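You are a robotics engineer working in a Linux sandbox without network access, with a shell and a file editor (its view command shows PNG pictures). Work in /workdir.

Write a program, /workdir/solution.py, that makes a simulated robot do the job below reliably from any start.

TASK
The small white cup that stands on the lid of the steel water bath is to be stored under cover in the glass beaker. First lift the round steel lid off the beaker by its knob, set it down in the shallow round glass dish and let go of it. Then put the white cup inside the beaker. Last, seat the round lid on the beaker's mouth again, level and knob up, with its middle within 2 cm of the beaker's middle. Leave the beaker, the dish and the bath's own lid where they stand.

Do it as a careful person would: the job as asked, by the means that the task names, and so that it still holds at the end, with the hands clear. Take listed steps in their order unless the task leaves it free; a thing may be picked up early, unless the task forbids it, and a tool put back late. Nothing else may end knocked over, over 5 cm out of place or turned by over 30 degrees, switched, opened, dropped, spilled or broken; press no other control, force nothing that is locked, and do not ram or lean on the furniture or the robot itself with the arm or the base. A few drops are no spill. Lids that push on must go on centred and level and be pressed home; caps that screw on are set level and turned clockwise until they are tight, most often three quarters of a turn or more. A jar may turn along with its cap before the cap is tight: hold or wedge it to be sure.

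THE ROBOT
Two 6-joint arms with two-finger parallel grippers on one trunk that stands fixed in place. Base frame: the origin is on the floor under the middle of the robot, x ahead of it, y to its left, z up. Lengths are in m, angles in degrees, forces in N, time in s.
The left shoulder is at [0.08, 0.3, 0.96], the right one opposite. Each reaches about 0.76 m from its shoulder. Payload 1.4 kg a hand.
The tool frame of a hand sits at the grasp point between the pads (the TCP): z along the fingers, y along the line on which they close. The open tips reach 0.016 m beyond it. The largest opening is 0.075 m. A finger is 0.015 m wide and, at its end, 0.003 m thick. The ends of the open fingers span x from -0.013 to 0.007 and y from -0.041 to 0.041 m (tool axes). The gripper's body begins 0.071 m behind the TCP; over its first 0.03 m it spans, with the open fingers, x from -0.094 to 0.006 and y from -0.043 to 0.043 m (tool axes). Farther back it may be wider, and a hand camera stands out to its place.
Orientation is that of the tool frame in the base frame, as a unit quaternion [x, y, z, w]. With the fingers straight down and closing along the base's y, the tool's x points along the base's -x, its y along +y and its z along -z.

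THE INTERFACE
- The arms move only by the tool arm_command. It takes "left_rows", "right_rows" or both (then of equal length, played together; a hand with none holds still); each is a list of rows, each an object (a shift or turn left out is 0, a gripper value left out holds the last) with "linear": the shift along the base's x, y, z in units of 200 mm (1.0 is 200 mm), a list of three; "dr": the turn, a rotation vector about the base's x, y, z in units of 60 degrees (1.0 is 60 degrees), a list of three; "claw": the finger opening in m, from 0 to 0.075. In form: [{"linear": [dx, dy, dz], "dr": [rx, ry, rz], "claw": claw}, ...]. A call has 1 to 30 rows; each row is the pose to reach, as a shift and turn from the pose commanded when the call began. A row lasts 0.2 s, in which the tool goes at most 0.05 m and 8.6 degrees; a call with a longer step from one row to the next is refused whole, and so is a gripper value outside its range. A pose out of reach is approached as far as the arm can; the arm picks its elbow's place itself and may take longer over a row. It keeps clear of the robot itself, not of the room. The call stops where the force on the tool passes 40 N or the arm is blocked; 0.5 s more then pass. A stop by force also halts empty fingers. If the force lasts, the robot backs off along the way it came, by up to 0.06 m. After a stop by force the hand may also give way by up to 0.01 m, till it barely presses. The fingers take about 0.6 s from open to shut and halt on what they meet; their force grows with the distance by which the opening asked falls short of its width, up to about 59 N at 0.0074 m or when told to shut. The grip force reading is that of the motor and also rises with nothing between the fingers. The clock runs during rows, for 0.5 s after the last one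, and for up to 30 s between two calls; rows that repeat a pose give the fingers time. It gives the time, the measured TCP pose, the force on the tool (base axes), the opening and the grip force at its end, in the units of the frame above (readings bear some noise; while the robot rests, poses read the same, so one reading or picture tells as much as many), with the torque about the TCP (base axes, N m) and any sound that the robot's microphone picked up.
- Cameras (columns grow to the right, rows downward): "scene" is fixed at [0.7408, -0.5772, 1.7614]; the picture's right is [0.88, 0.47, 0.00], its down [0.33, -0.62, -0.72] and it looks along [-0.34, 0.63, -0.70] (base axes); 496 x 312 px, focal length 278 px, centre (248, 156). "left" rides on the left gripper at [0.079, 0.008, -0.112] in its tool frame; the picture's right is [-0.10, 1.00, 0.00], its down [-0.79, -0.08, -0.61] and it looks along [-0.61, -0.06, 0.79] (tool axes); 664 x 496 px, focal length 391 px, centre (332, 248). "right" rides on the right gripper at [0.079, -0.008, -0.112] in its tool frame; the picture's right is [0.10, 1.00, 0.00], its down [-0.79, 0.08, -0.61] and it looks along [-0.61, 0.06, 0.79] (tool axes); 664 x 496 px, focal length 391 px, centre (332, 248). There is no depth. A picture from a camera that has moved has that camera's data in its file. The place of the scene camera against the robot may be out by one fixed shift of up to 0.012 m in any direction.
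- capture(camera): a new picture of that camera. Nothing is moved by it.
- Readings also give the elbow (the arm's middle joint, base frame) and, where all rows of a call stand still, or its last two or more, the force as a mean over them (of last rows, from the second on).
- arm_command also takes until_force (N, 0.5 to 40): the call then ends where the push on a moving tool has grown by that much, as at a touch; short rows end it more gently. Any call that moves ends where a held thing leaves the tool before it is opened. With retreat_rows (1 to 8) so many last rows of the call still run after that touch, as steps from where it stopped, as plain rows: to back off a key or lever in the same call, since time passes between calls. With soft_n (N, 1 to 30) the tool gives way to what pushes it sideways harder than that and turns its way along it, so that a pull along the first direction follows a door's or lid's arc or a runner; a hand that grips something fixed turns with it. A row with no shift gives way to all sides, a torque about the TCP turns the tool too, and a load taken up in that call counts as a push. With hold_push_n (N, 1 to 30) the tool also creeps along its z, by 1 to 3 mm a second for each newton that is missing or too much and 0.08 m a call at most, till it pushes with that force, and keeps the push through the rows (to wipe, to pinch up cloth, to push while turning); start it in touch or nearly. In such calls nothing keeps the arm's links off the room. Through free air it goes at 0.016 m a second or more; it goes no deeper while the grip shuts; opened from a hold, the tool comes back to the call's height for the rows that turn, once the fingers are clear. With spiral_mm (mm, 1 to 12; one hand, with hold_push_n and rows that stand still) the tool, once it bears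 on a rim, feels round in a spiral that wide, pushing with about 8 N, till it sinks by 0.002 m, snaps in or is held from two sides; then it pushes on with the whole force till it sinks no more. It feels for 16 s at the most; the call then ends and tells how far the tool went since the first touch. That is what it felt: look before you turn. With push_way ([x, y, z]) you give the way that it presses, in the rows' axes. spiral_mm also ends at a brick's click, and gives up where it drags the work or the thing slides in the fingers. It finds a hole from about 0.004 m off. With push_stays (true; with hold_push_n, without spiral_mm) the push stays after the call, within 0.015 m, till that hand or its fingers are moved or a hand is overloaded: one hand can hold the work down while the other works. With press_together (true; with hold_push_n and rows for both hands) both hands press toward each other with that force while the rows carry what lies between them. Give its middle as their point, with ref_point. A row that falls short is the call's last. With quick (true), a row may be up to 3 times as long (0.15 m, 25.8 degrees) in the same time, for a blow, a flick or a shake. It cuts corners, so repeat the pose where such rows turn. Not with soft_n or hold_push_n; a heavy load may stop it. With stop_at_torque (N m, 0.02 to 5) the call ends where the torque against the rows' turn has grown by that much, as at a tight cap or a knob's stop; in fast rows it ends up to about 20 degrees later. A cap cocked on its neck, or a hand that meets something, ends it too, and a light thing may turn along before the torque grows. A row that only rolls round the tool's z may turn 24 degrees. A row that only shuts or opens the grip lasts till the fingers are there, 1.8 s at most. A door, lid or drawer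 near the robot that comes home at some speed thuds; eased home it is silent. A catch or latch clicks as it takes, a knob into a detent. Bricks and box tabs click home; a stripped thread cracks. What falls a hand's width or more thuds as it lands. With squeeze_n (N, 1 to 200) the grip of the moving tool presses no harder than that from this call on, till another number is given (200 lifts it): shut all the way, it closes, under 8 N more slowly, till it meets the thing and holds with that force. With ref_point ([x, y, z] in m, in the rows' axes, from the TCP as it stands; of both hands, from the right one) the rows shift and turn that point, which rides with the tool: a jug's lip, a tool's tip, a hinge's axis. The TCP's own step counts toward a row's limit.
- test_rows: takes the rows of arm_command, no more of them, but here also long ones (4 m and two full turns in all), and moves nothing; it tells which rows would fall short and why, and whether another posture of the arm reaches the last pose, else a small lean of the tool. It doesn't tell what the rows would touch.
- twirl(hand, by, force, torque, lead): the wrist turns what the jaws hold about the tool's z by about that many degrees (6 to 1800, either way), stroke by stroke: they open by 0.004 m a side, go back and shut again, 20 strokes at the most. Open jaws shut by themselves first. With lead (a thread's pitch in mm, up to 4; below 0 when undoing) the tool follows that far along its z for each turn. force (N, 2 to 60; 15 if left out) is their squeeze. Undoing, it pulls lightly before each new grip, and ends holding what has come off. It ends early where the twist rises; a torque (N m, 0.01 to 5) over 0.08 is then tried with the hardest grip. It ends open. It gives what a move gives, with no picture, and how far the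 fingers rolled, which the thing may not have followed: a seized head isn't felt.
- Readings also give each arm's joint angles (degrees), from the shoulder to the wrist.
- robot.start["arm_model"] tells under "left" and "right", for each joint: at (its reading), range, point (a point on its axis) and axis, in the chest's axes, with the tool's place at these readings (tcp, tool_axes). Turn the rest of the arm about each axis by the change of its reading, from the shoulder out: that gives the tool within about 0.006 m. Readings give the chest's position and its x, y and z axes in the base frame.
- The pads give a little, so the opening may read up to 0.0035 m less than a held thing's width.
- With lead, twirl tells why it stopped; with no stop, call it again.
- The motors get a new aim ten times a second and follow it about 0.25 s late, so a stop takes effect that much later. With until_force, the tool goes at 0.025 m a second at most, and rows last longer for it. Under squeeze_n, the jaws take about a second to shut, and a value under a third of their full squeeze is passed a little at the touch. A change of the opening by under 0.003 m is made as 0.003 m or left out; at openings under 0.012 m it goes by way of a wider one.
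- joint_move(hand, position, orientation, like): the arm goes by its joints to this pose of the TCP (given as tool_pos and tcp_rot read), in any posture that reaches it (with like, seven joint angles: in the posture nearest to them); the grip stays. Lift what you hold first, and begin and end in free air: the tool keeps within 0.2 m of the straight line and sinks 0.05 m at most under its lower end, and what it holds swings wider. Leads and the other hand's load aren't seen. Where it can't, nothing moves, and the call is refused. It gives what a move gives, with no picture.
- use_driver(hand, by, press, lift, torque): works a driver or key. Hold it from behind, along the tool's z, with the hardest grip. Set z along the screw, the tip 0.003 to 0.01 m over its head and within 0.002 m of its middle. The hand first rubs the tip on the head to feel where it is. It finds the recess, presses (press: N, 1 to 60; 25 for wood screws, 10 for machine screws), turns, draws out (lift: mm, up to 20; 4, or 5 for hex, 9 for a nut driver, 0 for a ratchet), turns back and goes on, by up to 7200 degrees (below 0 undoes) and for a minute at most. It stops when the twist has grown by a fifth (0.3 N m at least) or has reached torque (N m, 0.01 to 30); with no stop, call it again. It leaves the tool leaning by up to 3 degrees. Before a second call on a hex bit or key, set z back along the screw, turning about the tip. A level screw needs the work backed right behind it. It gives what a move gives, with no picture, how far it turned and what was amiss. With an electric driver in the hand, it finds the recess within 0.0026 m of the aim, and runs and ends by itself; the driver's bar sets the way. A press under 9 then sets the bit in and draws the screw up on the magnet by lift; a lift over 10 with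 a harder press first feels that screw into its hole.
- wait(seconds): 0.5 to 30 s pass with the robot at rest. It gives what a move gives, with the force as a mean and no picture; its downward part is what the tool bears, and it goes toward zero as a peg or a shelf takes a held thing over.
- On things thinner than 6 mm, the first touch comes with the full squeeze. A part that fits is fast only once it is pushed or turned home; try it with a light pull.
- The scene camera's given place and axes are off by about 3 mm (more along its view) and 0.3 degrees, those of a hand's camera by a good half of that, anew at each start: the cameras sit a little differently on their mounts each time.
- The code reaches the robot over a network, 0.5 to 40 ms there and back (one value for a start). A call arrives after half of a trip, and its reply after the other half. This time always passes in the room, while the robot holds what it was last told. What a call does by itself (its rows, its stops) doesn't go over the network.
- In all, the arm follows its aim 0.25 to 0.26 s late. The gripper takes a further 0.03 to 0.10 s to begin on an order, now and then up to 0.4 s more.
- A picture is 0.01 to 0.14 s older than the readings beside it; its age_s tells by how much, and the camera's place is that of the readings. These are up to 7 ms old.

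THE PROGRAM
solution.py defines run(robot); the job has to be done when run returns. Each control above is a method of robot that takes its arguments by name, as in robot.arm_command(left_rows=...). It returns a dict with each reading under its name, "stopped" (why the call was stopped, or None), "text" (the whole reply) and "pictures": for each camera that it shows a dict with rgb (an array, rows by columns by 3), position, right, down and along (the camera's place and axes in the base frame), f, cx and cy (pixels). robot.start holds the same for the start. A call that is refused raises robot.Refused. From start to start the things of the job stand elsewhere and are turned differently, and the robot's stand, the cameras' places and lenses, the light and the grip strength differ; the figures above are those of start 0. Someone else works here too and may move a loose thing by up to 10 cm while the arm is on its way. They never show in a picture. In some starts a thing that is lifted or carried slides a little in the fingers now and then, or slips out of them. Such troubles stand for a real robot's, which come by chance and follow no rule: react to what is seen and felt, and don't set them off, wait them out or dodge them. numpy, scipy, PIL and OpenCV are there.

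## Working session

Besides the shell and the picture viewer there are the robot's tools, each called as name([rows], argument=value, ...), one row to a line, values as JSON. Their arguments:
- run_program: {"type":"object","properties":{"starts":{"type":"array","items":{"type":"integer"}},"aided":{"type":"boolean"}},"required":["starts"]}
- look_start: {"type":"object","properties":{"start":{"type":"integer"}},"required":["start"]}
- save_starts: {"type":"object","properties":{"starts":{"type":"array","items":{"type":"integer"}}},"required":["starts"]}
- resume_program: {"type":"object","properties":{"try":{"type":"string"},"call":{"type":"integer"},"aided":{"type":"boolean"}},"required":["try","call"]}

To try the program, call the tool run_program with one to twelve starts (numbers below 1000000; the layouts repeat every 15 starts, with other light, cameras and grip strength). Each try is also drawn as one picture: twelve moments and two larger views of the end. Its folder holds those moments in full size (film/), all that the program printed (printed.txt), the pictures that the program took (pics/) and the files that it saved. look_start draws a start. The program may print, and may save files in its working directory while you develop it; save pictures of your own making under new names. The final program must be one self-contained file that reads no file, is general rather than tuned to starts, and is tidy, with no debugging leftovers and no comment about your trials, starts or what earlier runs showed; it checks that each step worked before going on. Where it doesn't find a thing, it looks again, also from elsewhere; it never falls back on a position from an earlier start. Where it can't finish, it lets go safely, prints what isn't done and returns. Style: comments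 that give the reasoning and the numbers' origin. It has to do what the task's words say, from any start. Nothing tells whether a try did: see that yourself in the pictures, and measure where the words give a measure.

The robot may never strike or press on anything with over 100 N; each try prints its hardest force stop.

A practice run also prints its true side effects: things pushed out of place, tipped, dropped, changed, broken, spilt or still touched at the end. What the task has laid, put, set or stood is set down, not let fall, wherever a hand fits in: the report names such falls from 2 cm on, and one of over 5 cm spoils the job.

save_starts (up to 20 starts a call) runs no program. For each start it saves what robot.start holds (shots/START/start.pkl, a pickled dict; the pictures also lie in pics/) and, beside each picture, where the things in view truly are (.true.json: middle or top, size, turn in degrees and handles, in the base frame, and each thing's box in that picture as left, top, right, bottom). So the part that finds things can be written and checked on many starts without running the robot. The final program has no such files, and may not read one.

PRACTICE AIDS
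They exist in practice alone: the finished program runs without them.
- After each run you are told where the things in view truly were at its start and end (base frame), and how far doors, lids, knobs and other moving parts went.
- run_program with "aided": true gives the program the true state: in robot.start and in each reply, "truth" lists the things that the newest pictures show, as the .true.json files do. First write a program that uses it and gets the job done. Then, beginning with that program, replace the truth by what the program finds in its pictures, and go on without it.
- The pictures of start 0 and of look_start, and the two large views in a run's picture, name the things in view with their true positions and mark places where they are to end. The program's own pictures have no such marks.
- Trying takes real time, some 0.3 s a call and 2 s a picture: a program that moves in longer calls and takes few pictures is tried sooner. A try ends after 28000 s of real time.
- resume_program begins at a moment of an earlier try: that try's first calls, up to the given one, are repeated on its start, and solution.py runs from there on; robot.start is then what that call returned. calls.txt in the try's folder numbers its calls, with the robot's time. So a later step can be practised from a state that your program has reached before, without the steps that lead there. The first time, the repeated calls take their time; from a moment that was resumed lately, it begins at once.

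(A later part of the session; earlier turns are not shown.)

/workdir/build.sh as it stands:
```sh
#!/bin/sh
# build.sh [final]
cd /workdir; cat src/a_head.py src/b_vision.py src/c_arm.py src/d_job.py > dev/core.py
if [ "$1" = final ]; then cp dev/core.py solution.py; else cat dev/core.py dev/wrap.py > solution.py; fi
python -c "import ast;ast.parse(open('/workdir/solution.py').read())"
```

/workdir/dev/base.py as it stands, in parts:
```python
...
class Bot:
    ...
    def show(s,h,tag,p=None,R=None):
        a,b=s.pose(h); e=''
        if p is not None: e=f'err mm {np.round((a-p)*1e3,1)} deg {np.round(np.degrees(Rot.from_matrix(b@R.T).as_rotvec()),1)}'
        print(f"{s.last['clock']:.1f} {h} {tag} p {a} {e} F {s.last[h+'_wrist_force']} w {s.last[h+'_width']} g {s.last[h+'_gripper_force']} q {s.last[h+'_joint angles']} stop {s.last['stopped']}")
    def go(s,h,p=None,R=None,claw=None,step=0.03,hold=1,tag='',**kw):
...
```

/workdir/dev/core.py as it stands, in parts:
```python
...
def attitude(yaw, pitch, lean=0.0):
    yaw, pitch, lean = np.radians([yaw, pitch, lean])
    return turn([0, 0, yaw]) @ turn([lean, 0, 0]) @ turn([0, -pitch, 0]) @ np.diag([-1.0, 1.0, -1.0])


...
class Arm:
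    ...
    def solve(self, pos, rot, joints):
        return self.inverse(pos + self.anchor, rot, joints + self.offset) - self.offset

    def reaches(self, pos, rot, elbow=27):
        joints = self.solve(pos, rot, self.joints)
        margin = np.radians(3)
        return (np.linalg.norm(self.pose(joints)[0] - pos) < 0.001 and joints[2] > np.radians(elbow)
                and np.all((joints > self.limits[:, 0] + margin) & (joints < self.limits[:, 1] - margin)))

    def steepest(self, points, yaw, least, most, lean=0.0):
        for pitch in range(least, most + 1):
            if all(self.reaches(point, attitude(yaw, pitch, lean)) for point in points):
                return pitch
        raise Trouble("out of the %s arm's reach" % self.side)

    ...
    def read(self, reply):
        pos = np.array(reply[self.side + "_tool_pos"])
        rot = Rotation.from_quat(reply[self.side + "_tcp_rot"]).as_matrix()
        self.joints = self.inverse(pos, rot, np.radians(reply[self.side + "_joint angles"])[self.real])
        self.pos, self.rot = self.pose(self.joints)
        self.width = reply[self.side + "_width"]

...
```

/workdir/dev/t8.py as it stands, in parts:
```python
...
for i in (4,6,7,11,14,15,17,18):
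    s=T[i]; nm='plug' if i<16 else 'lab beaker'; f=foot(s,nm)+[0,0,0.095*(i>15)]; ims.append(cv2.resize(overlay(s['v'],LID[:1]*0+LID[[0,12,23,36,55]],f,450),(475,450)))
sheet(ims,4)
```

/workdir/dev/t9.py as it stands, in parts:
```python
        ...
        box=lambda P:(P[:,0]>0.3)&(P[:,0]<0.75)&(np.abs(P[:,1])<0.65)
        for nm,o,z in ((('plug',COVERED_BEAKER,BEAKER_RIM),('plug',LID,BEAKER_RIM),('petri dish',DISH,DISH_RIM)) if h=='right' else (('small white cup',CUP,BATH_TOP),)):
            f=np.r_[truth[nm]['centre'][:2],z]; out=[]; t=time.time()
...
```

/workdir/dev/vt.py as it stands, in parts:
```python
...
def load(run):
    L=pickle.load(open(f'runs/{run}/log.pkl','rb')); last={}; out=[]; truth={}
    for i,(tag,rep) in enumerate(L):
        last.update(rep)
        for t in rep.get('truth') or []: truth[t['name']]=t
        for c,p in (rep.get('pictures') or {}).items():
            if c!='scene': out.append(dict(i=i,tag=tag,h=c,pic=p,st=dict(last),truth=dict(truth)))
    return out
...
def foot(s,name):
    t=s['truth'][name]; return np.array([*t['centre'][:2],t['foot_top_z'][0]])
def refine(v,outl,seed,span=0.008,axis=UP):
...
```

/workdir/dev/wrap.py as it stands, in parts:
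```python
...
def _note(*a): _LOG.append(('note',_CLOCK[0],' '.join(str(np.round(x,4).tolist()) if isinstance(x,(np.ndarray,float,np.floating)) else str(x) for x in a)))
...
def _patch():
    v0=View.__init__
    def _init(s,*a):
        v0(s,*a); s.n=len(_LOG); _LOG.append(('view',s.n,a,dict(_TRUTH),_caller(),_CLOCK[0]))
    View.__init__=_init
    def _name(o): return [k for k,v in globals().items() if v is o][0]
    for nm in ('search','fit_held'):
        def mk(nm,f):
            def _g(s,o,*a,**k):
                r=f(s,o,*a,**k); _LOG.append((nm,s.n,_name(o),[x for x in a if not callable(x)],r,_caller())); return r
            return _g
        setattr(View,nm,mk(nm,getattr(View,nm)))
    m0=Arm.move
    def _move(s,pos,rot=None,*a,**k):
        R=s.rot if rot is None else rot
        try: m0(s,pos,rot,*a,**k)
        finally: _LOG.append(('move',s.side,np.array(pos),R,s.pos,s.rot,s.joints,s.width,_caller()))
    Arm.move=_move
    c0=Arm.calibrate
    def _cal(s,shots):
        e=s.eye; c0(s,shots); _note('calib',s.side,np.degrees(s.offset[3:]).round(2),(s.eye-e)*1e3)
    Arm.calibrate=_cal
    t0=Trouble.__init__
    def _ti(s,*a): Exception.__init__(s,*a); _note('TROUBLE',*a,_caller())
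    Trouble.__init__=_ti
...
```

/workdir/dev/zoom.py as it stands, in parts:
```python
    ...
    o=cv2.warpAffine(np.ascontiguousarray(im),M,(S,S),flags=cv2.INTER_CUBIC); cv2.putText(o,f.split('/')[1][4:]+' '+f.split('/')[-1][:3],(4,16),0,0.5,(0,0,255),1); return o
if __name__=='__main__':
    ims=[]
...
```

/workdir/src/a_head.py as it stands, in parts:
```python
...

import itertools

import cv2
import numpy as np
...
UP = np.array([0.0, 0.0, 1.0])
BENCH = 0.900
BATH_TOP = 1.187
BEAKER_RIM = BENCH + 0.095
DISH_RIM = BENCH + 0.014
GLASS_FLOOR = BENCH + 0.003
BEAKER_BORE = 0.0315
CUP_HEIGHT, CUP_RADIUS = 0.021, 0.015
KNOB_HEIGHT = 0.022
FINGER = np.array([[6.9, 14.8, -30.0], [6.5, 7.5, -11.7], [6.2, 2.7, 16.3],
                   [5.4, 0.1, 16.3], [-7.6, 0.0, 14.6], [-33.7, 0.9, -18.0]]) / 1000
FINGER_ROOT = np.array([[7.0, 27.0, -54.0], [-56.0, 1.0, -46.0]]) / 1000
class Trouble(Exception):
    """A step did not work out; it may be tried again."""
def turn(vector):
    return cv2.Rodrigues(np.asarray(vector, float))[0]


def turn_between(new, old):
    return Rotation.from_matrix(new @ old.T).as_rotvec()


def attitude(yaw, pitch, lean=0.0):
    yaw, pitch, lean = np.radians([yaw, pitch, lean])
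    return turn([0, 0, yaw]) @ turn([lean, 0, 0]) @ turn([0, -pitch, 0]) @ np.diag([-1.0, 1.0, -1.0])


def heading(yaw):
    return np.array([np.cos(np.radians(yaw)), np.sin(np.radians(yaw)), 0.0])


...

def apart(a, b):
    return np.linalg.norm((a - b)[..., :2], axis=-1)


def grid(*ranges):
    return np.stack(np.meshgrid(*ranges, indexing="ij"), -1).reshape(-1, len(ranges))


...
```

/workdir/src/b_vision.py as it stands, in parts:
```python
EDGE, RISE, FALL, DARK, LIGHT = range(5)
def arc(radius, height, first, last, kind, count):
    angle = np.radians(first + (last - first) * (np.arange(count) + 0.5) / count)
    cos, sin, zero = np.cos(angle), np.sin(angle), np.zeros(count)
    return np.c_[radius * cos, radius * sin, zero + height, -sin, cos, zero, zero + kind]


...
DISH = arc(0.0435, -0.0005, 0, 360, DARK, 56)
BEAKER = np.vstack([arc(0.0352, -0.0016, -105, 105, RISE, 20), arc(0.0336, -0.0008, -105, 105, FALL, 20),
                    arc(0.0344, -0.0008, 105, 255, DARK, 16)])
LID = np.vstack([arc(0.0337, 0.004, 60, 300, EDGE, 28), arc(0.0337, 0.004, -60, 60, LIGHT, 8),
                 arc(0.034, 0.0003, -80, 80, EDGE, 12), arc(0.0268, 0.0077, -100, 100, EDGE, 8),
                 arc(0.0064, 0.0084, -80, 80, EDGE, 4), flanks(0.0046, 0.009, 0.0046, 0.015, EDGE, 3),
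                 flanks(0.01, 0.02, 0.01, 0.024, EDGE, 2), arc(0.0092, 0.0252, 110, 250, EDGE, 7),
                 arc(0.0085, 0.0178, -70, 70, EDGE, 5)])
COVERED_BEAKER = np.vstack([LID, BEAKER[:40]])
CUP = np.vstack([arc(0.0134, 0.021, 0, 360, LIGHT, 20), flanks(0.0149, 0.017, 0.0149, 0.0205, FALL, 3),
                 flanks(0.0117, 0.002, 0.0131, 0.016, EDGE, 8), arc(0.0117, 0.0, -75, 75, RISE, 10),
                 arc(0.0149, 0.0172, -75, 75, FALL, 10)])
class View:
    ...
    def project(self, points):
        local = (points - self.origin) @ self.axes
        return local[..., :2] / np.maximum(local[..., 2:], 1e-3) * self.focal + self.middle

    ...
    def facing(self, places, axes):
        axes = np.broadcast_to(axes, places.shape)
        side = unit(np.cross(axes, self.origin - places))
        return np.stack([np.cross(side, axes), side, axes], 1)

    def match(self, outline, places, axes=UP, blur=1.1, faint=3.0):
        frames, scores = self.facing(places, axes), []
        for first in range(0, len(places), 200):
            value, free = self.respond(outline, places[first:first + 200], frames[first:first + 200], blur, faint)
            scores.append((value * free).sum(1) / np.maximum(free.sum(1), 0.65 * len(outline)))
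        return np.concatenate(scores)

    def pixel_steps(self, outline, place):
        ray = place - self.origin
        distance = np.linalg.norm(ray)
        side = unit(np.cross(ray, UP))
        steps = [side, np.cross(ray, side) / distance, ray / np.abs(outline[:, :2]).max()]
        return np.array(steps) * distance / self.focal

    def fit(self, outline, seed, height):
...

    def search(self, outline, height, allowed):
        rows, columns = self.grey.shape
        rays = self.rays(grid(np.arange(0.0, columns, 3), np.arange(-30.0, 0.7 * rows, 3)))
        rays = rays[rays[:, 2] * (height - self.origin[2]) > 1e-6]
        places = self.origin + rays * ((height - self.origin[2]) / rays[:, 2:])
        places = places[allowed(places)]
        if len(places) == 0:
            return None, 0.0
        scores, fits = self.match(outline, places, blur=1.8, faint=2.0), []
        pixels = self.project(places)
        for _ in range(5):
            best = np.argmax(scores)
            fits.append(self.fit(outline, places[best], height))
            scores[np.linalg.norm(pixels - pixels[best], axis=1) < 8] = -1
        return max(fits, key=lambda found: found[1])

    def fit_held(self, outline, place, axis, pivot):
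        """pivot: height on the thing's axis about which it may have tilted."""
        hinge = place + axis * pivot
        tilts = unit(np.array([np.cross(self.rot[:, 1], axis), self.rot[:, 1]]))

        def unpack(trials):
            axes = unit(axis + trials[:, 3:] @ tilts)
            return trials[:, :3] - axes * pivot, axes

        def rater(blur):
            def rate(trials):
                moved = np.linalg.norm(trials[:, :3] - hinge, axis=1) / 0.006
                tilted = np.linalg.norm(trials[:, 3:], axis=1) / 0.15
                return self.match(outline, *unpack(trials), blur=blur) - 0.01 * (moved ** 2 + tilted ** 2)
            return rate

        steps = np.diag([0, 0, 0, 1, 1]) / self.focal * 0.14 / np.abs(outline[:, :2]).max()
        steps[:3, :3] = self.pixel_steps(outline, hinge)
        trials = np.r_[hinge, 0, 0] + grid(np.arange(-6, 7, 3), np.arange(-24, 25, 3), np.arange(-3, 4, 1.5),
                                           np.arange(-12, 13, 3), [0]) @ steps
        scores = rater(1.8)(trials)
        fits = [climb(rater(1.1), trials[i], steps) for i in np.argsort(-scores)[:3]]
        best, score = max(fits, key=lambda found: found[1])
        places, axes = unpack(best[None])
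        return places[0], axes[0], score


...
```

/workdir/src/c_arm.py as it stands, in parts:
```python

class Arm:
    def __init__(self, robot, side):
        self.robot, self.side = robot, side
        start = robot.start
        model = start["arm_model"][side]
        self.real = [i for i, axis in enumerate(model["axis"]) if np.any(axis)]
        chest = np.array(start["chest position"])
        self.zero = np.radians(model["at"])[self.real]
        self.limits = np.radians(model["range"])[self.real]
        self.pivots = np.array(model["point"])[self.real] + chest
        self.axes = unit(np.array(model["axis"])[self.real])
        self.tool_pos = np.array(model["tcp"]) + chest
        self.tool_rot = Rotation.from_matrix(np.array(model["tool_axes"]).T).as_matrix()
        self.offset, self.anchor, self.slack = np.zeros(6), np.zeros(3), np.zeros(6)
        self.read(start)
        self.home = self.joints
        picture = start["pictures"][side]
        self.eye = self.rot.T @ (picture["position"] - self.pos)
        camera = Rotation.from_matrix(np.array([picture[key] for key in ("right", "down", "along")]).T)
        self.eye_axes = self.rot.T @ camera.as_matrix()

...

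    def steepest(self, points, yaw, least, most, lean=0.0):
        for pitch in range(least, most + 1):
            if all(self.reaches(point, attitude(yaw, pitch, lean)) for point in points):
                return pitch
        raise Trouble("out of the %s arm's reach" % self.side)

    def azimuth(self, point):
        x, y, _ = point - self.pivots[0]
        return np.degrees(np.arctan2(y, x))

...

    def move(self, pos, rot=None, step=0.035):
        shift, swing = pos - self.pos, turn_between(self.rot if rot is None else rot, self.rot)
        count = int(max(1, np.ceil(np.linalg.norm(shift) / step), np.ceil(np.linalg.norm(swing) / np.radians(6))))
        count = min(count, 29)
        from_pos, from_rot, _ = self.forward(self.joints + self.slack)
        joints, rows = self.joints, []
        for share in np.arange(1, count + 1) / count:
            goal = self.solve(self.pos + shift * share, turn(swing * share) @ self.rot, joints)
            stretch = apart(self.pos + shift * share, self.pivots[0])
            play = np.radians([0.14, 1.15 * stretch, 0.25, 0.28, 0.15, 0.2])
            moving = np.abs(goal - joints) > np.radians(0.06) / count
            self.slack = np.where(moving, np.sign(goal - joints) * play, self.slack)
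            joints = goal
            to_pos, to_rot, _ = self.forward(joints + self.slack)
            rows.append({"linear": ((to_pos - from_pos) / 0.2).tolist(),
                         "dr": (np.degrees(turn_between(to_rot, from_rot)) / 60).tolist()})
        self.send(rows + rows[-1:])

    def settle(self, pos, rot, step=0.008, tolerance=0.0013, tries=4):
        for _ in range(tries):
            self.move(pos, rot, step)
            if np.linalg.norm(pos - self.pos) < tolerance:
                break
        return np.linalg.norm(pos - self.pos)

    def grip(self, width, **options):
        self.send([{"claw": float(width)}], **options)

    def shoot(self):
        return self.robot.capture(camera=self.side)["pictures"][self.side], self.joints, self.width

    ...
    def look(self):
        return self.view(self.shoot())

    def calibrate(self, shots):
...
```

View /workdir/dev/a.png

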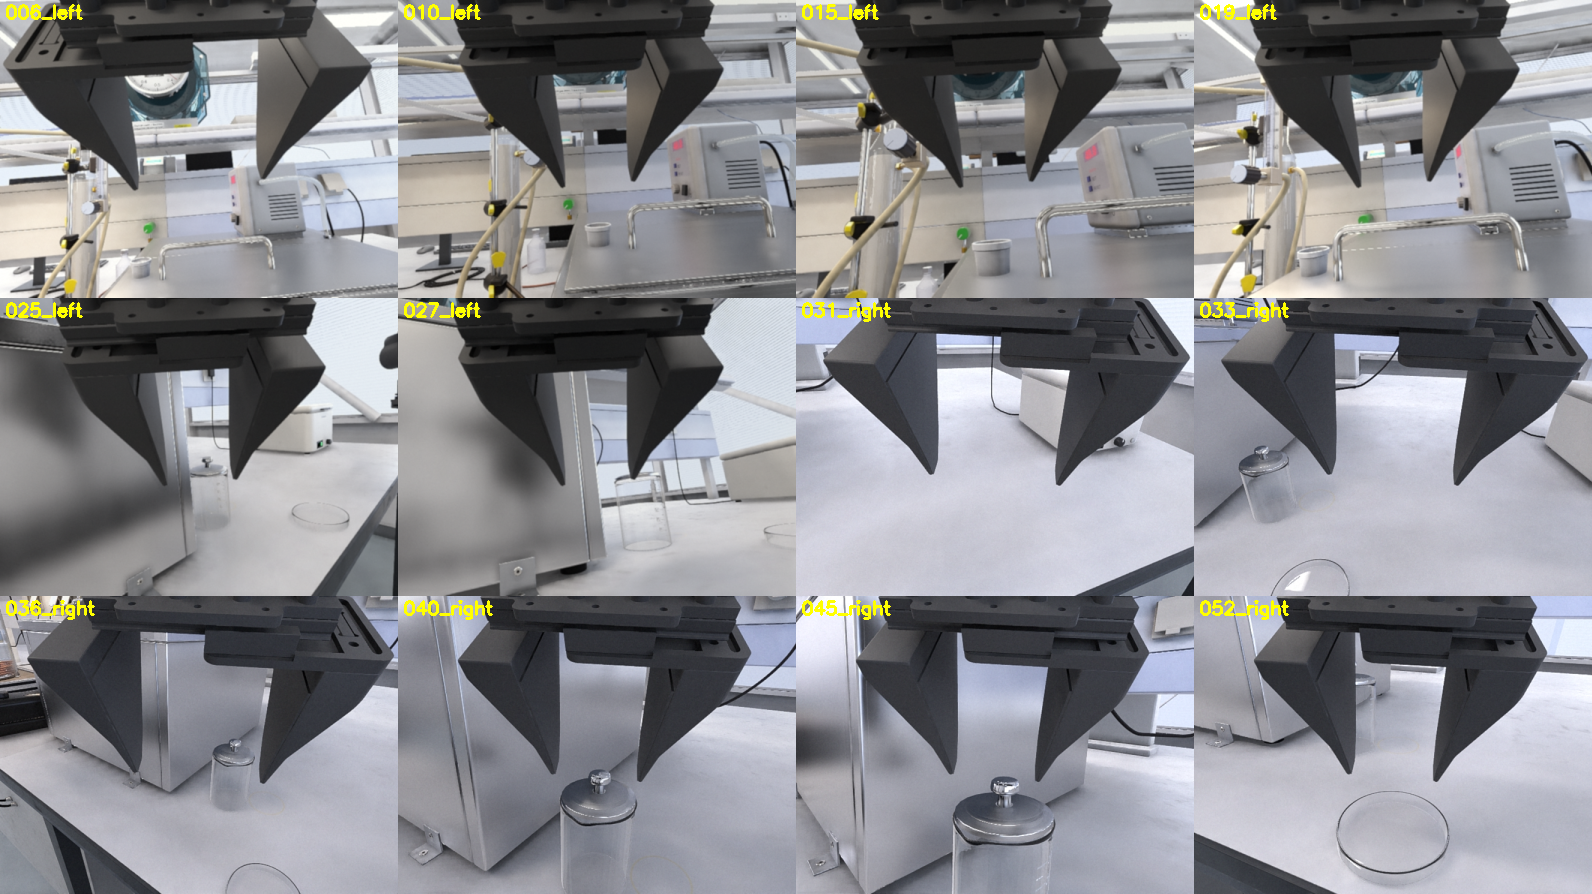

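```bash
cd /workdir && cat > dev/r1.py <<'E'
import pickle,numpy as np
np.set_printoptions(precision=1,suppress=True,linewidth=220)
exec(open('dev/core.py').read())
class R: start=pickle.load(open('shots/4/start.pkl','rb'))
l,r=Arm(R,'left'),Arm(R,'right')
print(l.pos*1e3,r.pos*1e3,np.degrees(l.limits).T, r.pivots[0])
for x in (0.355,0.41):
  for y in (-0.02,0.05,0.14):
    o=[]
    for yaw in (0,-15,-30):
        rot=attitude(yaw,68,0); p=np.array([x,y,0.919]); o.append((l.reaches(p,rot),np.degrees(l.solve(p,rot,l.joints)).round().astype(int).tolist()))
    print('L',x,y,o)
    o=[]
    for yaw in (0,15,30):
        try: o.append([r.steepest([np.array([x,y,z])],yaw,10,70) for z in (0.93,0.98,1.06)])
        except Trouble: o.append(None)
    print('   R',o)
for z in (1.06,1.09,1.125,1.16):
    print(z,[r.steepest([r.pivots[0]*[1,1,0]+[rad,0,z]],0,0,70) for rad in (0.2,0.24,0.27,0.32,0.38)])
for cx,cy in ((.619,.335),(.619,.235),(.569,.435)):
    print(cx,cy,[l.steepest([np.array([cx-d,cy,z])],0,40,85) for d,z in ((0.006,1.206),(0.006,1.222),(0.045,1.25),(0.045,1.27),(0.08,1.27),(0.14,1.28))])
E
python dev/r1.py; for s in 0 4 12; do python -c "
import pickle;s=pickle.load(open('/workdir/shots/$s/start.pkl','rb'));print(s['left_tool_pos'],s['right_tool_pos'])"; done
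```

```text
[ 299.4  244.2 1033.7] [ 236.7 -463.1 1034.6] [[-148.  -88.    2.  -88.    2. -118.]
 [ 173.  118.  175.   88.  178.  118.]] [ 0.1 -0.3  0.9]
L 0.355 -0.02 [(np.True_, [64, 16, 122, -5, 146, 37]), (np.True_, [60, 11, 133, -23, 131, 21]), (np.True_, [55, 7, 139, -32, 113, 10])]
   R [[10, 10, 23], [10, 10, 20], [10, 10, 19]]
L 0.355 0.05 [(np.True_, [58, 4, 138, -15, 142, 31]), (np.True_, [53, -1, 147, -28, 125, 16]), (np.True_, [46, -4, 151, -34, 105, 6])]
   R [[10, 15, 33], [10, 13, 28], [10, 12, 25]]
L 0.355 0.14 [(np.True_, [45, -12, 155, -23, 131, 21]), (np.True_, [37, -17, 161, -30, 111, 9]), (np.True_, [27, -19, 162, -31, 88, -1])]
   R [[29, 39, 56], [24, 31, 45], [22, 28, 40]]
L 0.41 -0.02 [(np.True_, [56, 21, 117, -12, 141, 29]), (np.True_, [53, 16, 126, -25, 124, 16]), (np.True_, [47, 14, 131, -32, 106, 7])]
   R [[10, 12, 27], [10, 11, 24], [10, 11, 23]]
L 0.41 0.05 [(np.True_, [50, 11, 132, -21, 135, 24]), (np.True_, [45, 7, 139, -31, 117, 12]), (np.True_, [38, 5, 142, -35, 98, 3])]
   R [[14, 22, 39], [13, 20, 34], [13, 19, 31]]
L 0.41 0.14 [(np.True_, [37, -2, 147, -29, 124, 16]), (np.True_, [30, -5, 152, -34, 104, 6]), (np.True_, [22, -5, 152, -35, 82, -3])]
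   R [[39, 47, 60], [32, 38, 50], [29, 35, 45]]
1.06 [12, 10, 10, 12, 16]
1.09 [20, 18, 17, 18, 21]
1.125 [29, 26, 25, 25, 28]
1.16 [37, 34, 33, 32, 34]
0.619 0.335 [65, 68, 68, 72, 68, 63]
0.619 0.235 [66, 69, 69, 72, 68, 64]
0.569 0.435 [62, 65, 65, 69, 66, 63]
[0.3067, 0.2999, 0.8847] [0.3067, -0.2998, 0.8845]
[0.2994, 0.2442, 1.0337] [0.2367, -0.4631, 1.0346]
[0.3056, 0.2981, 1.0335] [0.2382, -0.4611, 1.0345]
```

```bash
cd /workdir && python - <<'E'
import re
s=open('src/a_head.py').read()
s=s.replace("import itertools\n\n","from collections import namedtuple\n\n")
s=s.replace('''def attitude(yaw, pitch, lean=0.0):
    yaw, pitch, lean = np.radians([yaw, pitch, lean])
''','''Stance = namedtuple("Stance", "yaw pitch lean", defaults=[0.0])


def attitude(stance):
    yaw, pitch, lean = np.radians(stance)
''')
s=s.replace('''def apart(a, b):''','''def at_height(point, height):
    return np.array([point[0], point[1], height])


def apart(a, b):''')
open('src/a_head.py','w').write(s)

s=open('src/b_vision.py').read()
old=s[s.index("    def search(self"):s.index("    def fit_held(")]
new='''    def best_fit(self, outline, places, height):
        if len(places) == 0:
            return None, 0.0
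        scores, pixels, fits = self.match(outline, places, blur=1.8, faint=2.0), self.project(places), []
        for _ in range(5):
            best = np.argmax(scores)
            fits.append(self.fit(outline, places[best], height))
            scores[np.linalg.norm(pixels - pixels[best], axis=1) < 8] = -1
        return max(fits, key=lambda found: found[1])

    def track(self, outline, place, height):
        steps = self.pixel_steps(outline, place)
        span = 0.012 / np.linalg.norm(steps[0])
        across = np.arange(-span, span, 3)
        return self.best_fit(outline, place + grid(across, across, [-1.5, 0, 1.5]) @ steps, height)

    def search(self, outline, height, allowed):
        rows, columns = self.grey.shape
        rays = self.rays(grid(np.arange(0.0, columns, 3), np.arange(-30.0, 0.7 * rows, 3)))
        rays = rays[rays[:, 2] * (height - self.origin[2]) > 1e-6]
        places = self.origin + rays * ((height - self.origin[2]) / rays[:, 2:])
        return self.best_fit(outline, places[allowed(places)], height)

    def hide(self, outline, place, axis):
        pixels = self.project(place + outline[:, :3] @ self.facing(place[None], axis)[0])
        hull = cv2.convexHull(pixels.round().astype(np.int32))
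        cv2.fillPoly(self.free, [hull], 0)
        cv2.polylines(self.free, [hull], True, 0, 7)
        self.filtered = {}

    def bench_edge(self):
        ahead = np.arange(0.5, 0.24, -0.002)
        points = grid(ahead, self.origin[1] + np.linspace(-0.08, 0.08, 33), [BENCH])
        pixels = self.project(points).reshape(len(ahead), -1, 2).astype(np.float32)
        seen = cv2.remap(self.grey, pixels, None, cv2.INTER_LINEAR, borderMode=cv2.BORDER_REPLICATE) + 1.0
        darker = np.flatnonzero(np.quantile(seen[3:] / seen[:-3], 0.7, axis=1) < 0.85)
        if len(darker) == 0:
            raise Trouble("the bench's edge is not in view")
        return ahead[darker[0] + 3]

'''
s=s.replace(old,new)
open('src/b_vision.py','w').write(s)

s=open('src/c_arm.py').read()
old=s[s.index("    def steepest("):s.index("    def azimuth(")]
s=s.replace(old,'''    def reachable(self, points, stance, hold=TCP):
        for pitch in np.arange(stance.pitch, 86):
            rot = attitude(stance._replace(pitch=pitch))
            if all(self.reaches(point - rot @ hold, rot) for point in points):
                return stance._replace(pitch=pitch)
        raise Trouble("out of the %s arm's reach" % self.side)

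''')
s=s.replace("\nclass Arm:","\nTCP = np.zeros(3)\n\n\nclass Arm:")
s=s.replace('''    def move(self, pos, rot=None, step=0.035):
        shift, swing = pos - self.pos, turn_between(self.rot if rot is None else rot, self.rot)
''','''    def move(self, pos, rot, step=0.035):
        shift, swing = pos - self.pos, turn_between(rot, self.rot)
''')
old=s[s.index("    def settle("):s.index("    def grip(")]
s=s.replace(old,'''    def at(self, hold):
        return self.pos + self.rot @ hold

    def go(self, point, stance=None, hold=TCP, step=0.035):
        self.stance = self.reachable([point], stance or self.stance, hold)
        rot = attitude(self.stance)
        self.move(point - rot @ hold, rot, step)

    def settle(self, point, stance=None, hold=TCP):
        for _ in range(3):
            self.go(point, stance, hold, step=0.01)
            if np.linalg.norm(point - self.at(hold)) < 0.0015:
                break

    def travel(self, point, stance, hold, height):
        if apart(point, self.at(hold)) > 0.04:
            if self.at(hold)[2] < height - 0.005:
                self.go(at_height(self.at(hold), height), None, hold)
            if point[2] < height - 0.005:
                self.go(at_height(point, height), stance, hold)
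        self.go(point, stance, hold)

''')
s=s.replace("        self.home = self.joints\n","        self.home, self.stance = self.joints, Stance(0, 0)\n")
open('src/c_arm.py','w').write(s)
E
cat > src/d_job.py <<'E'

Guise = namedtuple("Guise", "outline height least")
COVERED = Guise(COVERED_BEAKER, BEAKER_RIM, 0.2)
UNCOVERED = Guise(BEAKER, BEAKER_RIM, 0.22)
EMPTY_DISH = Guise(DISH, DISH_RIM, 0.25)
LOW_LID = Guise(LID, GLASS_FLOOR, 0.26)
HIGH_CUP = Guise(CUP, BATH_TOP, 0.3)
LOW_CUP = Guise(CUP, BENCH, 0.28)

KNOB_HOLD = np.array([-0.001, 0.0, 0.0095])
COLLAR_HOLD = np.array([-0.002, 0.0, 0.0056])
TIP_HOLD = np.array([0.006, 0.0, 0.0163])
TRAVEL = 1.055


class Thing:
    def __init__(self, name, guise):
        self.name, self.guise, self.place = name, guise, None

    def spot(self, view):
        outline, height, least = self.guise
        place, score = view.track(outline, self.place, height)
        if score < least + 0.1:
            wide = view.search(outline, height, lambda places: apart(places, self.place) < 0.13)
            place, score = max((place, score), wide, key=lambda found: found[1])
        if score < least:
            self.place = None
            raise Trouble("the %s is not where it was" % self.name)
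        moved, self.place = np.linalg.norm(place - self.place), place
        if moved > 0.025:
            raise Trouble("the %s has been moved" % self.name)
        return moved

    def seek(self, views, guises=None):
        def in_room(places):
            return (places[:, 0] > 0.28) & (places[:, 0] < 0.75) & (np.abs(places[:, 1]) < 0.65)

        best = 0.0
        for view in views:
            for guise in guises or [self.guise]:
                place, score = view.search(guise.outline, guise.height, in_room)
                if score - guise.least > best:
                    best, self.guise, self.place = score - guise.least, guise, place
            if best > 0.15:
                break
        if best == 0.0:
            raise Trouble("the %s is not found" % self.name)


class Job:
    def __init__(self, robot):
        self.left, self.right = Arm(robot, "left"), Arm(robot, "right")
        self.beaker, self.dish = Thing("beaker", UNCOVERED), Thing("dish", EMPTY_DISH)
        self.lid, self.cup = Thing("lid", COVERED), Thing("cup", HIGH_CUP)

    def bench_shots(self):
        arm = self.right
        for yaw in (-25, 0, 30):
            point = at_height(arm.pivots[0], 1.11) + 0.26 * heading(yaw)
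            arm.travel(point, Stance(yaw, 22), TCP, TRAVEL)
            yield arm.shoot()

    def bath_shots(self):
        arm = self.left
        for y, yaw in ((0.32, 0), (0.24, -20)):
            arm.go(np.array([0.33, y, 1.32]), Stance(yaw, 62))
            yield arm.shoot()

    def prepare(self):
        left, right = self.left, self.right
        for arm in (right, left):
            arm.go(np.array([min(arm.pos[0], 0.285), arm.pos[1], 1.03]))
        shots = [right.shoot(), *self.bench_shots()]
        right.calibrate(shots)
        views = [right.view(shot) for shot in shots]
        self.edge = views[0].bench_edge()
        self.lid.seek(views[:0:-1])
        self.dish.seek(views[1:])
        self.beaker.place = self.lid.place
        shots = [left.shoot()]
        left.go(np.array([0.27, 0.3, 1.15]), Stance(0, 45))
        shots += [left.shoot(), *self.bath_shots()]
        left.calibrate(shots)
        self.cup.seek(left.view(shot) for shot in shots[2:])

    def approach(self, arm, thing, stance, hold, offset, stages):
        for back, up, tolerance in stages:
            for _ in range(3):
                point = thing.place + offset + up * UP - back * heading(stance.yaw)
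                (arm.go if tolerance > 0.005 else arm.settle)(point, stance, hold)
                if thing.spot(arm.look()) < tolerance:
                    break

    def take_lid(self, target):
        arm, lid = self.right, self.lid
        knob = KNOB_HEIGHT * UP
        stance = Stance(arm.azimuth(lid.place) / 2, 32)
        stance = arm.reachable([at_height(thing.place, BEAKER_RIM + 0.025) + knob for thing in (lid, target)],
                               stance, KNOB_HOLD)
        arm.grip(0.05)
        arm.travel(lid.place + knob + 0.04 * UP - 0.03 * heading(stance.yaw), stance, KNOB_HOLD, TRAVEL)
        lid.spot(arm.look())
        self.approach(arm, lid, stance, KNOB_HOLD, knob, [(0, 0, 0.003)])
        self.foot, self.axis = arm.rot.T @ (lid.place - arm.pos), arm.rot.T @ UP
        arm.grip(0, squeeze_n=25)
        if not 0.016 < arm.width < 0.023:
            raise Trouble("the knob is not between the fingers")
        arm.go(lid.place + 0.025 * UP, None, self.foot, step=0.01)

    def held_view(self, arm, outline, pivot):
        view = arm.look()
        foot, axis, score = view.fit_held(outline, arm.at(self.foot), arm.rot @ self.axis, pivot)
        if score > 0.2:
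            self.foot, self.axis = arm.rot.T @ (foot - arm.pos), arm.rot.T @ axis
        view.hide(outline, arm.at(self.foot), arm.rot @ self.axis)
        return view

    def put_lid(self, target, sink, guise):
        arm, lid = self.right, self.lid
        stance = arm.stance._replace(yaw=arm.azimuth(target.place) / 2)
        arm.travel(target.place + 0.025 * UP, stance, self.foot, BEAKER_RIM + 0.025)
        target.spot(self.held_view(arm, LID, KNOB_HEIGHT))
        arm.settle(target.place + 0.008 * UP, stance, self.foot)
        arm.go(target.place - sink * UP, stance, self.foot, step=0.004)
        lid.guise, lid.place = guise, target.place - sink * UP
        arm.grip(0.04)
        arm.go(arm.pos + 0.04 * UP - 0.03 * heading(stance.yaw), step=0.015)
        lid.spot(arm.look())

    def fetch_cup(self):
        arm, cup = self.left, self.cup
        collar = (CUP_HEIGHT - 0.002) * UP
        stance = arm.reachable([cup.place + collar + 0.012 * UP], Stance(0, 60, 8), COLLAR_HOLD)
        arm.grip(0.04)
        self.approach(arm, cup, stance, COLLAR_HOLD, collar, [(0.13, 0.06, 0.015), (0.05, 0.045, 0.008)])
        stance = arm.reachable([cup.place + collar + 0.012 * UP], Stance(0, 60, 8), COLLAR_HOLD)
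        arm.settle(cup.place + collar - 0.035 * heading(stance.yaw), stance, COLLAR_HOLD)
        arm.settle(cup.place + collar, stance, COLLAR_HOLD)
        arm.look()
        foot = arm.rot.T @ (cup.place - arm.pos)
        arm.grip(0, squeeze_n=8)
        if not 0.024 < arm.width < 0.032:
            raise Trouble("the cup is not between the fingers")
        arm.go(cup.place + 0.013 * UP, stance, foot, step=0.006)
        arm.go(np.array([self.edge + 0.08, cup.place[1], BATH_TOP + 0.02]), stance, foot)
        arm.look()
        spots = grid([self.edge + 0.05], np.arange(-0.02, 0.101, 0.01), [BENCH])
        room = np.minimum(apart(spots, self.beaker.place), apart(spots, self.dish.place))
        spot = spots[np.argmax(np.minimum(room, 0.15))]
        stance = stance._replace(yaw=-20)
        arm.go(spot + 0.12 * UP, stance, foot)
        arm.go(spot + 0.015 * UP, stance, foot)
        arm.go(spot - 0.002 * UP, stance, foot, step=0.004)
        arm.grip(0.05)
        cup.guise, cup.place = LOW_CUP, spot
        arm.go(arm.pos + 0.1 * UP - 0.03 * heading(stance.yaw), step=0.02)
        arm.go(np.array([0.27, 0.3, 1.15]), Stance(0, 45))

    def stow_cup(self):
        arm, cup, beaker = self.right, self.cup, self.beaker
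        pitch = max(arm.reachable([point], Stance(yaw, 19), TIP_HOLD).pitch for point, yaw in
                    ((cup.place + 0.03 * UP, 10), (beaker.place - 0.035 * UP, arm.azimuth(beaker.place) / 2)))
        stance = Stance(10, pitch)
        offset = turn([0, 0, np.radians(stance.yaw)]) @ [-0.004, 0.0115, CUP_HEIGHT - 0.008]
        arm.grip(0.019)
        arm.travel(cup.place + offset + 0.05 * UP - 0.03 * heading(stance.yaw), stance, TIP_HOLD, TRAVEL)
        cup.spot(arm.look())
        self.approach(arm, cup, stance, TIP_HOLD, offset, [(0, 0.016, 0.002)])
        arm.go(cup.place + offset, stance, TIP_HOLD, step=0.004)
        arm.look()
        self.foot, self.axis = arm.rot.T @ (cup.place - arm.pos), arm.rot.T @ UP
        arm.grip(0, squeeze_n=8)
        arm.go(cup.place + 0.02 * UP, stance, self.foot, step=0.008)
        self.held_view(arm, CUP, CUP_HEIGHT)
        stance = stance._replace(yaw=arm.azimuth(beaker.place) / 2)
        arm.travel(beaker.place + 0.015 * UP, stance, self.foot, BEAKER_RIM + 0.02)
        beaker.spot(self.held_view(arm, CUP, CUP_HEIGHT))
        opening = max(arm.width + 0.005, 0.012)
        foot = self.lowest_release(stance, opening)
        arm.settle(at_height(foot, beaker.place[2] - 0.015), stance, self.foot)
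        arm.go(foot, stance, self.foot, step=0.005)
        arm.look()
        arm.grip(opening)
        arm.go(arm.pos + 0.03 * UP, stance, step=0.006)
        arm.go(at_height(arm.pos, 1.04), stance)
        arm.go(arm.pos - 0.08 * heading(stance.yaw), stance)
        arm.look()

    def lowest_release(self, stance, opening):
        rot, rim = attitude(stance), self.beaker.place
        ring = arc(CUP_RADIUS, 0, 0, 360, EDGE, 24)[:, :3] + rot @ self.axis * CUP_HEIGHT
        outline = np.vstack([FINGER_ROOT[:1], FINGER, FINGER_ROOT[1:]]) + [0, opening / 2, 0]
        outline = np.linspace(outline[:-1], outline[1:], 30).reshape(-1, 3)
        fingers = (np.vstack([outline, outline * [1, -1, 1]]) - self.foot) @ rot.T
        for depth in np.arange(0.065, 0.04, -0.001):
            inside = np.vstack([ring, fingers[fingers[:, 2] < depth]])[:, :2]
            middle, radius = cv2.minEnclosingCircle(np.float32(1000 * inside))
            if radius / 1000 < BEAKER_BORE - 0.0035:
                break
        return rim - [middle[0] / 1000, middle[1] / 1000, depth]


def run(robot):
    job = Job(robot)
    try:
        job.prepare()
        job.take_lid(job.dish)
        job.put_lid(job.dish, DISH_RIM - GLASS_FLOOR, LOW_LID)
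        job.right.go(at_height(job.right.pos, TRAVEL))
        job.fetch_cup()
        job.stow_cup()
        job.take_lid(job.beaker)
        job.put_lid(job.beaker, 0.0, COVERED)
    except Trouble as trouble:
        print(trouble)
E
sed -i "s/for nm in ('search','fit_held'):/for nm in ('search','track','fit_held'):/" dev/wrap.py
python - <<'E'
s=open('/workdir/dev/wrap.py').read()
s=s.replace("    c0=Arm.calibrate\n","    b0=View.bench_edge\n    def _be(s):\n        r=b0(s); _note('edge',r); return r\n    View.bench_edge=_be\n    c0=Arm.calibrate\n")
open('/workdir/dev/wrap.py','w').write(s)
E
./build.sh
cat > dev/lv.py <<'E'
"""lv.py run [from_clock [to_clock]] [-m] [-p]: text log; -p draws detections into dev/a.png, -f full views"""
import pickle,sys,numpy as np
np.set_printoptions(precision=1,suppress=True,linewidth=220,floatmode='fixed')
exec(open('/workdir/dev/core.py').read())
def label(im,t,row=0): cv2.putText(im,t,(3,14+15*row),0,0.45,(0,0,0),3); cv2.putText(im,t,(3,14+15*row),0,0.45,(0,255,255),1); return im
def sheet(ims,cols,f='/workdir/dev/a.png'):
    ims=list(ims)
    while len(ims)%cols: ims.append(ims[0]*0)
    cv2.imwrite(f,np.vstack([np.hstack(ims[i:i+cols]) for i in range(0,len(ims),cols)]))
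def overlay(args,outl,place,axis=UP,S=260):
    v=View(*args); F=v.facing(place[None],axis)[0]; uv=v.project(place+outl[:,:3]@F); c=(uv.max(0)+uv.min(0))/2; half=(uv.max(0)-uv.min(0)).max()*0.75
    k=S/2/half; M=np.array([[-k,0,S/2+c[0]*k],[0,-k,S/2+c[1]*k]])
    o=cv2.warpAffine(np.ascontiguousarray(args[0]['rgb'][...,::-1]),M,(S,S),flags=cv2.INTER_CUBIC)
    for p in uv@M[:,:2].T+M[:,2]: cv2.circle(o,(int(p[0]*16),int(p[1]*16)),16,(0,0,255),-1,cv2.LINE_AA,4)
    return o
NAME={'COVERED_BEAKER':('plug',0),'LID':('plug',0),'BEAKER':('lab beaker',1),'DISH':('petri dish',1),'CUP':('small white cup',0)}
def true(tr,o):
    n,i=NAME.get(o,(None,0))
    if n not in tr: return None
    return np.r_[tr[n]['centre'][:2],tr[n]['foot_top_z'][i]]
def mm(v): return str(np.round(np.array(v)*1e3,1).tolist()).replace(' ','')
def load(run): return pickle.load(open(f'/workdir/runs/{run}/log.pkl','rb'))
if __name__=='__main__':
    A=[a for a in sys.argv[1:] if a[0]!='-']; O=[a for a in sys.argv[1:] if a[0]=='-']
    L=load(A[0]); t0=float(A[1]) if len(A)>1 else 0; t1=float(A[2]) if len(A)>2 else 1e9
    clock=0; ims=[]; full=[]; n=0
    for e in L:
        if e[0]=='call': clock=e[4].get('clock',clock); n=e[1]
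        if not t0<=clock<=t1: continue
        if e[0]=='note': print(f'{clock:.0f}s #{n}',e[2])
        elif e[0]=='call' and e[2]!='capture':
            rows=e[3].get('left_rows') or e[3].get('right_rows'); h='left' if 'left_rows' in e[3] else 'right'
            if rows and 'claw' in rows[0] and '-q' not in O: print(f'{clock:.0f}s #{n} {h} claw',rows[0]['claw'],'->',e[4][h+'_width'],e[4][h+'_gripper_force'])
            if e[4].get('stopped'): print(f'{clock:.0f}s #{n} STOP',e[4]['stopped'])
            snd=[l for l in e[4].get('text','').split('\n') if 'sound' in l.lower() or 'heard' in l.lower()]
            if snd: print(f'{clock:.0f}s #{n}',snd)
        elif e[0]=='move' and '-m' in O: print(f'{clock:.0f}s #{n} {e[1][0]} to',mm(e[2]),'err',mm(e[4]-e[2]),'p%.0f'%np.degrees(np.arccos(-e[3][2,2])),'w%.1f'%(e[7]*1e3),e[8].split('<')[-1])
        elif e[0]=='view' and '-f' in O:
            full.append(label(cv2.resize(np.ascontiguousarray(e[2][0]['rgb'][::-1,::-1,::-1]),None,fx=.6,fy=.6,interpolation=cv2.INTER_AREA),f'{clock:.0f}s #{n} '+e[4].split('<')[-1]))
        elif e[0] in('search','track','fit_held'):
            v=L[e[1]]; r=e[4]; t=true(v[3],e[2])
            if r[0] is None: print(f'{clock:.0f}s',e[0],e[2],'none'); continue
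            x=''
            if e[0]=='fit_held': x=' tilt '+str(np.degrees(r[1][:2]).round(1))+' slid '+mm(r[0]-e[3][0])
            if e[0]=='track': x=' chg '+mm(r[0]-e[3][0])
            if '-q' not in O: print(f'{clock:.0f}s #{n} {e[0]} {e[2][:7]} {r[-1]:.2f}',('err '+mm(r[0]-t) if t is not None else 'at '+mm(r[0]))+x)
            if '-p' in O: ims.append(label(overlay(v[2],globals()[e[2]],r[0],r[1] if e[0]=='fit_held' else UP),f'{clock:.0f}s {e[0]} {r[-1]:.2f}'))
    if ims: sheet(ims,6)
    if full: sheet(full,4,'/workdir/dev/b.png')
E
```

```text
(no output)
```

run_program(starts=[1], aided=true)

```text
start 1: the program ran to its end; ended at 129 s after 109 calls; force stops 0; side effects: none; picture: runs/008_start1/film.png
truly, at the start (base frame, m): plug middle [0.464, -0.189, 1.008], turned -140.0 degrees; petri dish middle [0.474, -0.405, 0.907], turned 120.0 degrees; small white cup middle [0.619, 0.335, 1.198], turned -90.0 degrees; lab beaker middle [0.465, -0.188, 0.947], turned -139.0 degrees; air pump middle [0.483, 0.504, 0.949], turned -15.0 degrees; air pump knob middle [0.468, 0.503, 1.004], turned to 0.0 degrees (shut 0.0, open 270.0); outer rig lead middle [0.384, 0.697, 0.781]; inner rig lead middle [0.387, 0.722, 0.779]
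truly, at the end (base frame, m): plug middle [0.464, -0.189, 1.008], turned -140.0 degrees; petri dish middle [0.474, -0.405, 0.907], turned 120.0 degrees; small white cup middle [0.469, -0.19, 0.915], turned -131.0 degrees; lab beaker middle [0.466, -0.188, 0.947], turned -140.0 degrees; air pump knob middle [0.468, 0.503, 1.004], turned to 0.0 degrees (shut 0.0, open 270.0); air pump middle [0.483, 0.504, 0.949], turned -15.0 degrees; steel bath lid middle [0.615, 0.16, 1.207], turned -90.0 degrees; rotameter valve middle [0.61, 0.403, 1.288], turned to 0.0 degrees (shut 0.0, open 270.0); warming bath return hose middle [0.723, 0.03, 1.283]
truly, parts that move: air pump knob turns from 0 (shut) to 270 (open) degrees: 0 at the start, 0 to 0 on the way, 0 at the end; rotameter valve turns from 0 (shut) to 270 (open) degrees: 0 at the start, 0 to 0 on the way, 0 at the end; centre boss thumb screw turns from 0 (shut) to 180 (open) degrees: -0 at the start, -0 to -0 on the way, -0 at the end; warming bath switch turns from -10 (shut) to 10 (open) degrees: 10 at the start, 10 to 10 on the way, 10 at the end; warming bath temperature knob turns from 0 (shut) to 270 (open) degrees: 98 at the start, 98 to 98 on the way, 98 at the end; upper boss thumb screw turns from 0 (shut) to 180 (open) degrees: -0 at the start, -0 to -0 on the way, -0 at the end; lower boss wing screw turns from 0 (shut) to 180 (open) degrees: 0 at the start, 0 to 0 on the way, 0 at the end; centre boss wing screw turns from 0 (shut) to 180 (open) degrees: 0 at the start, 0 to 0 on the way, 0 at the end
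```

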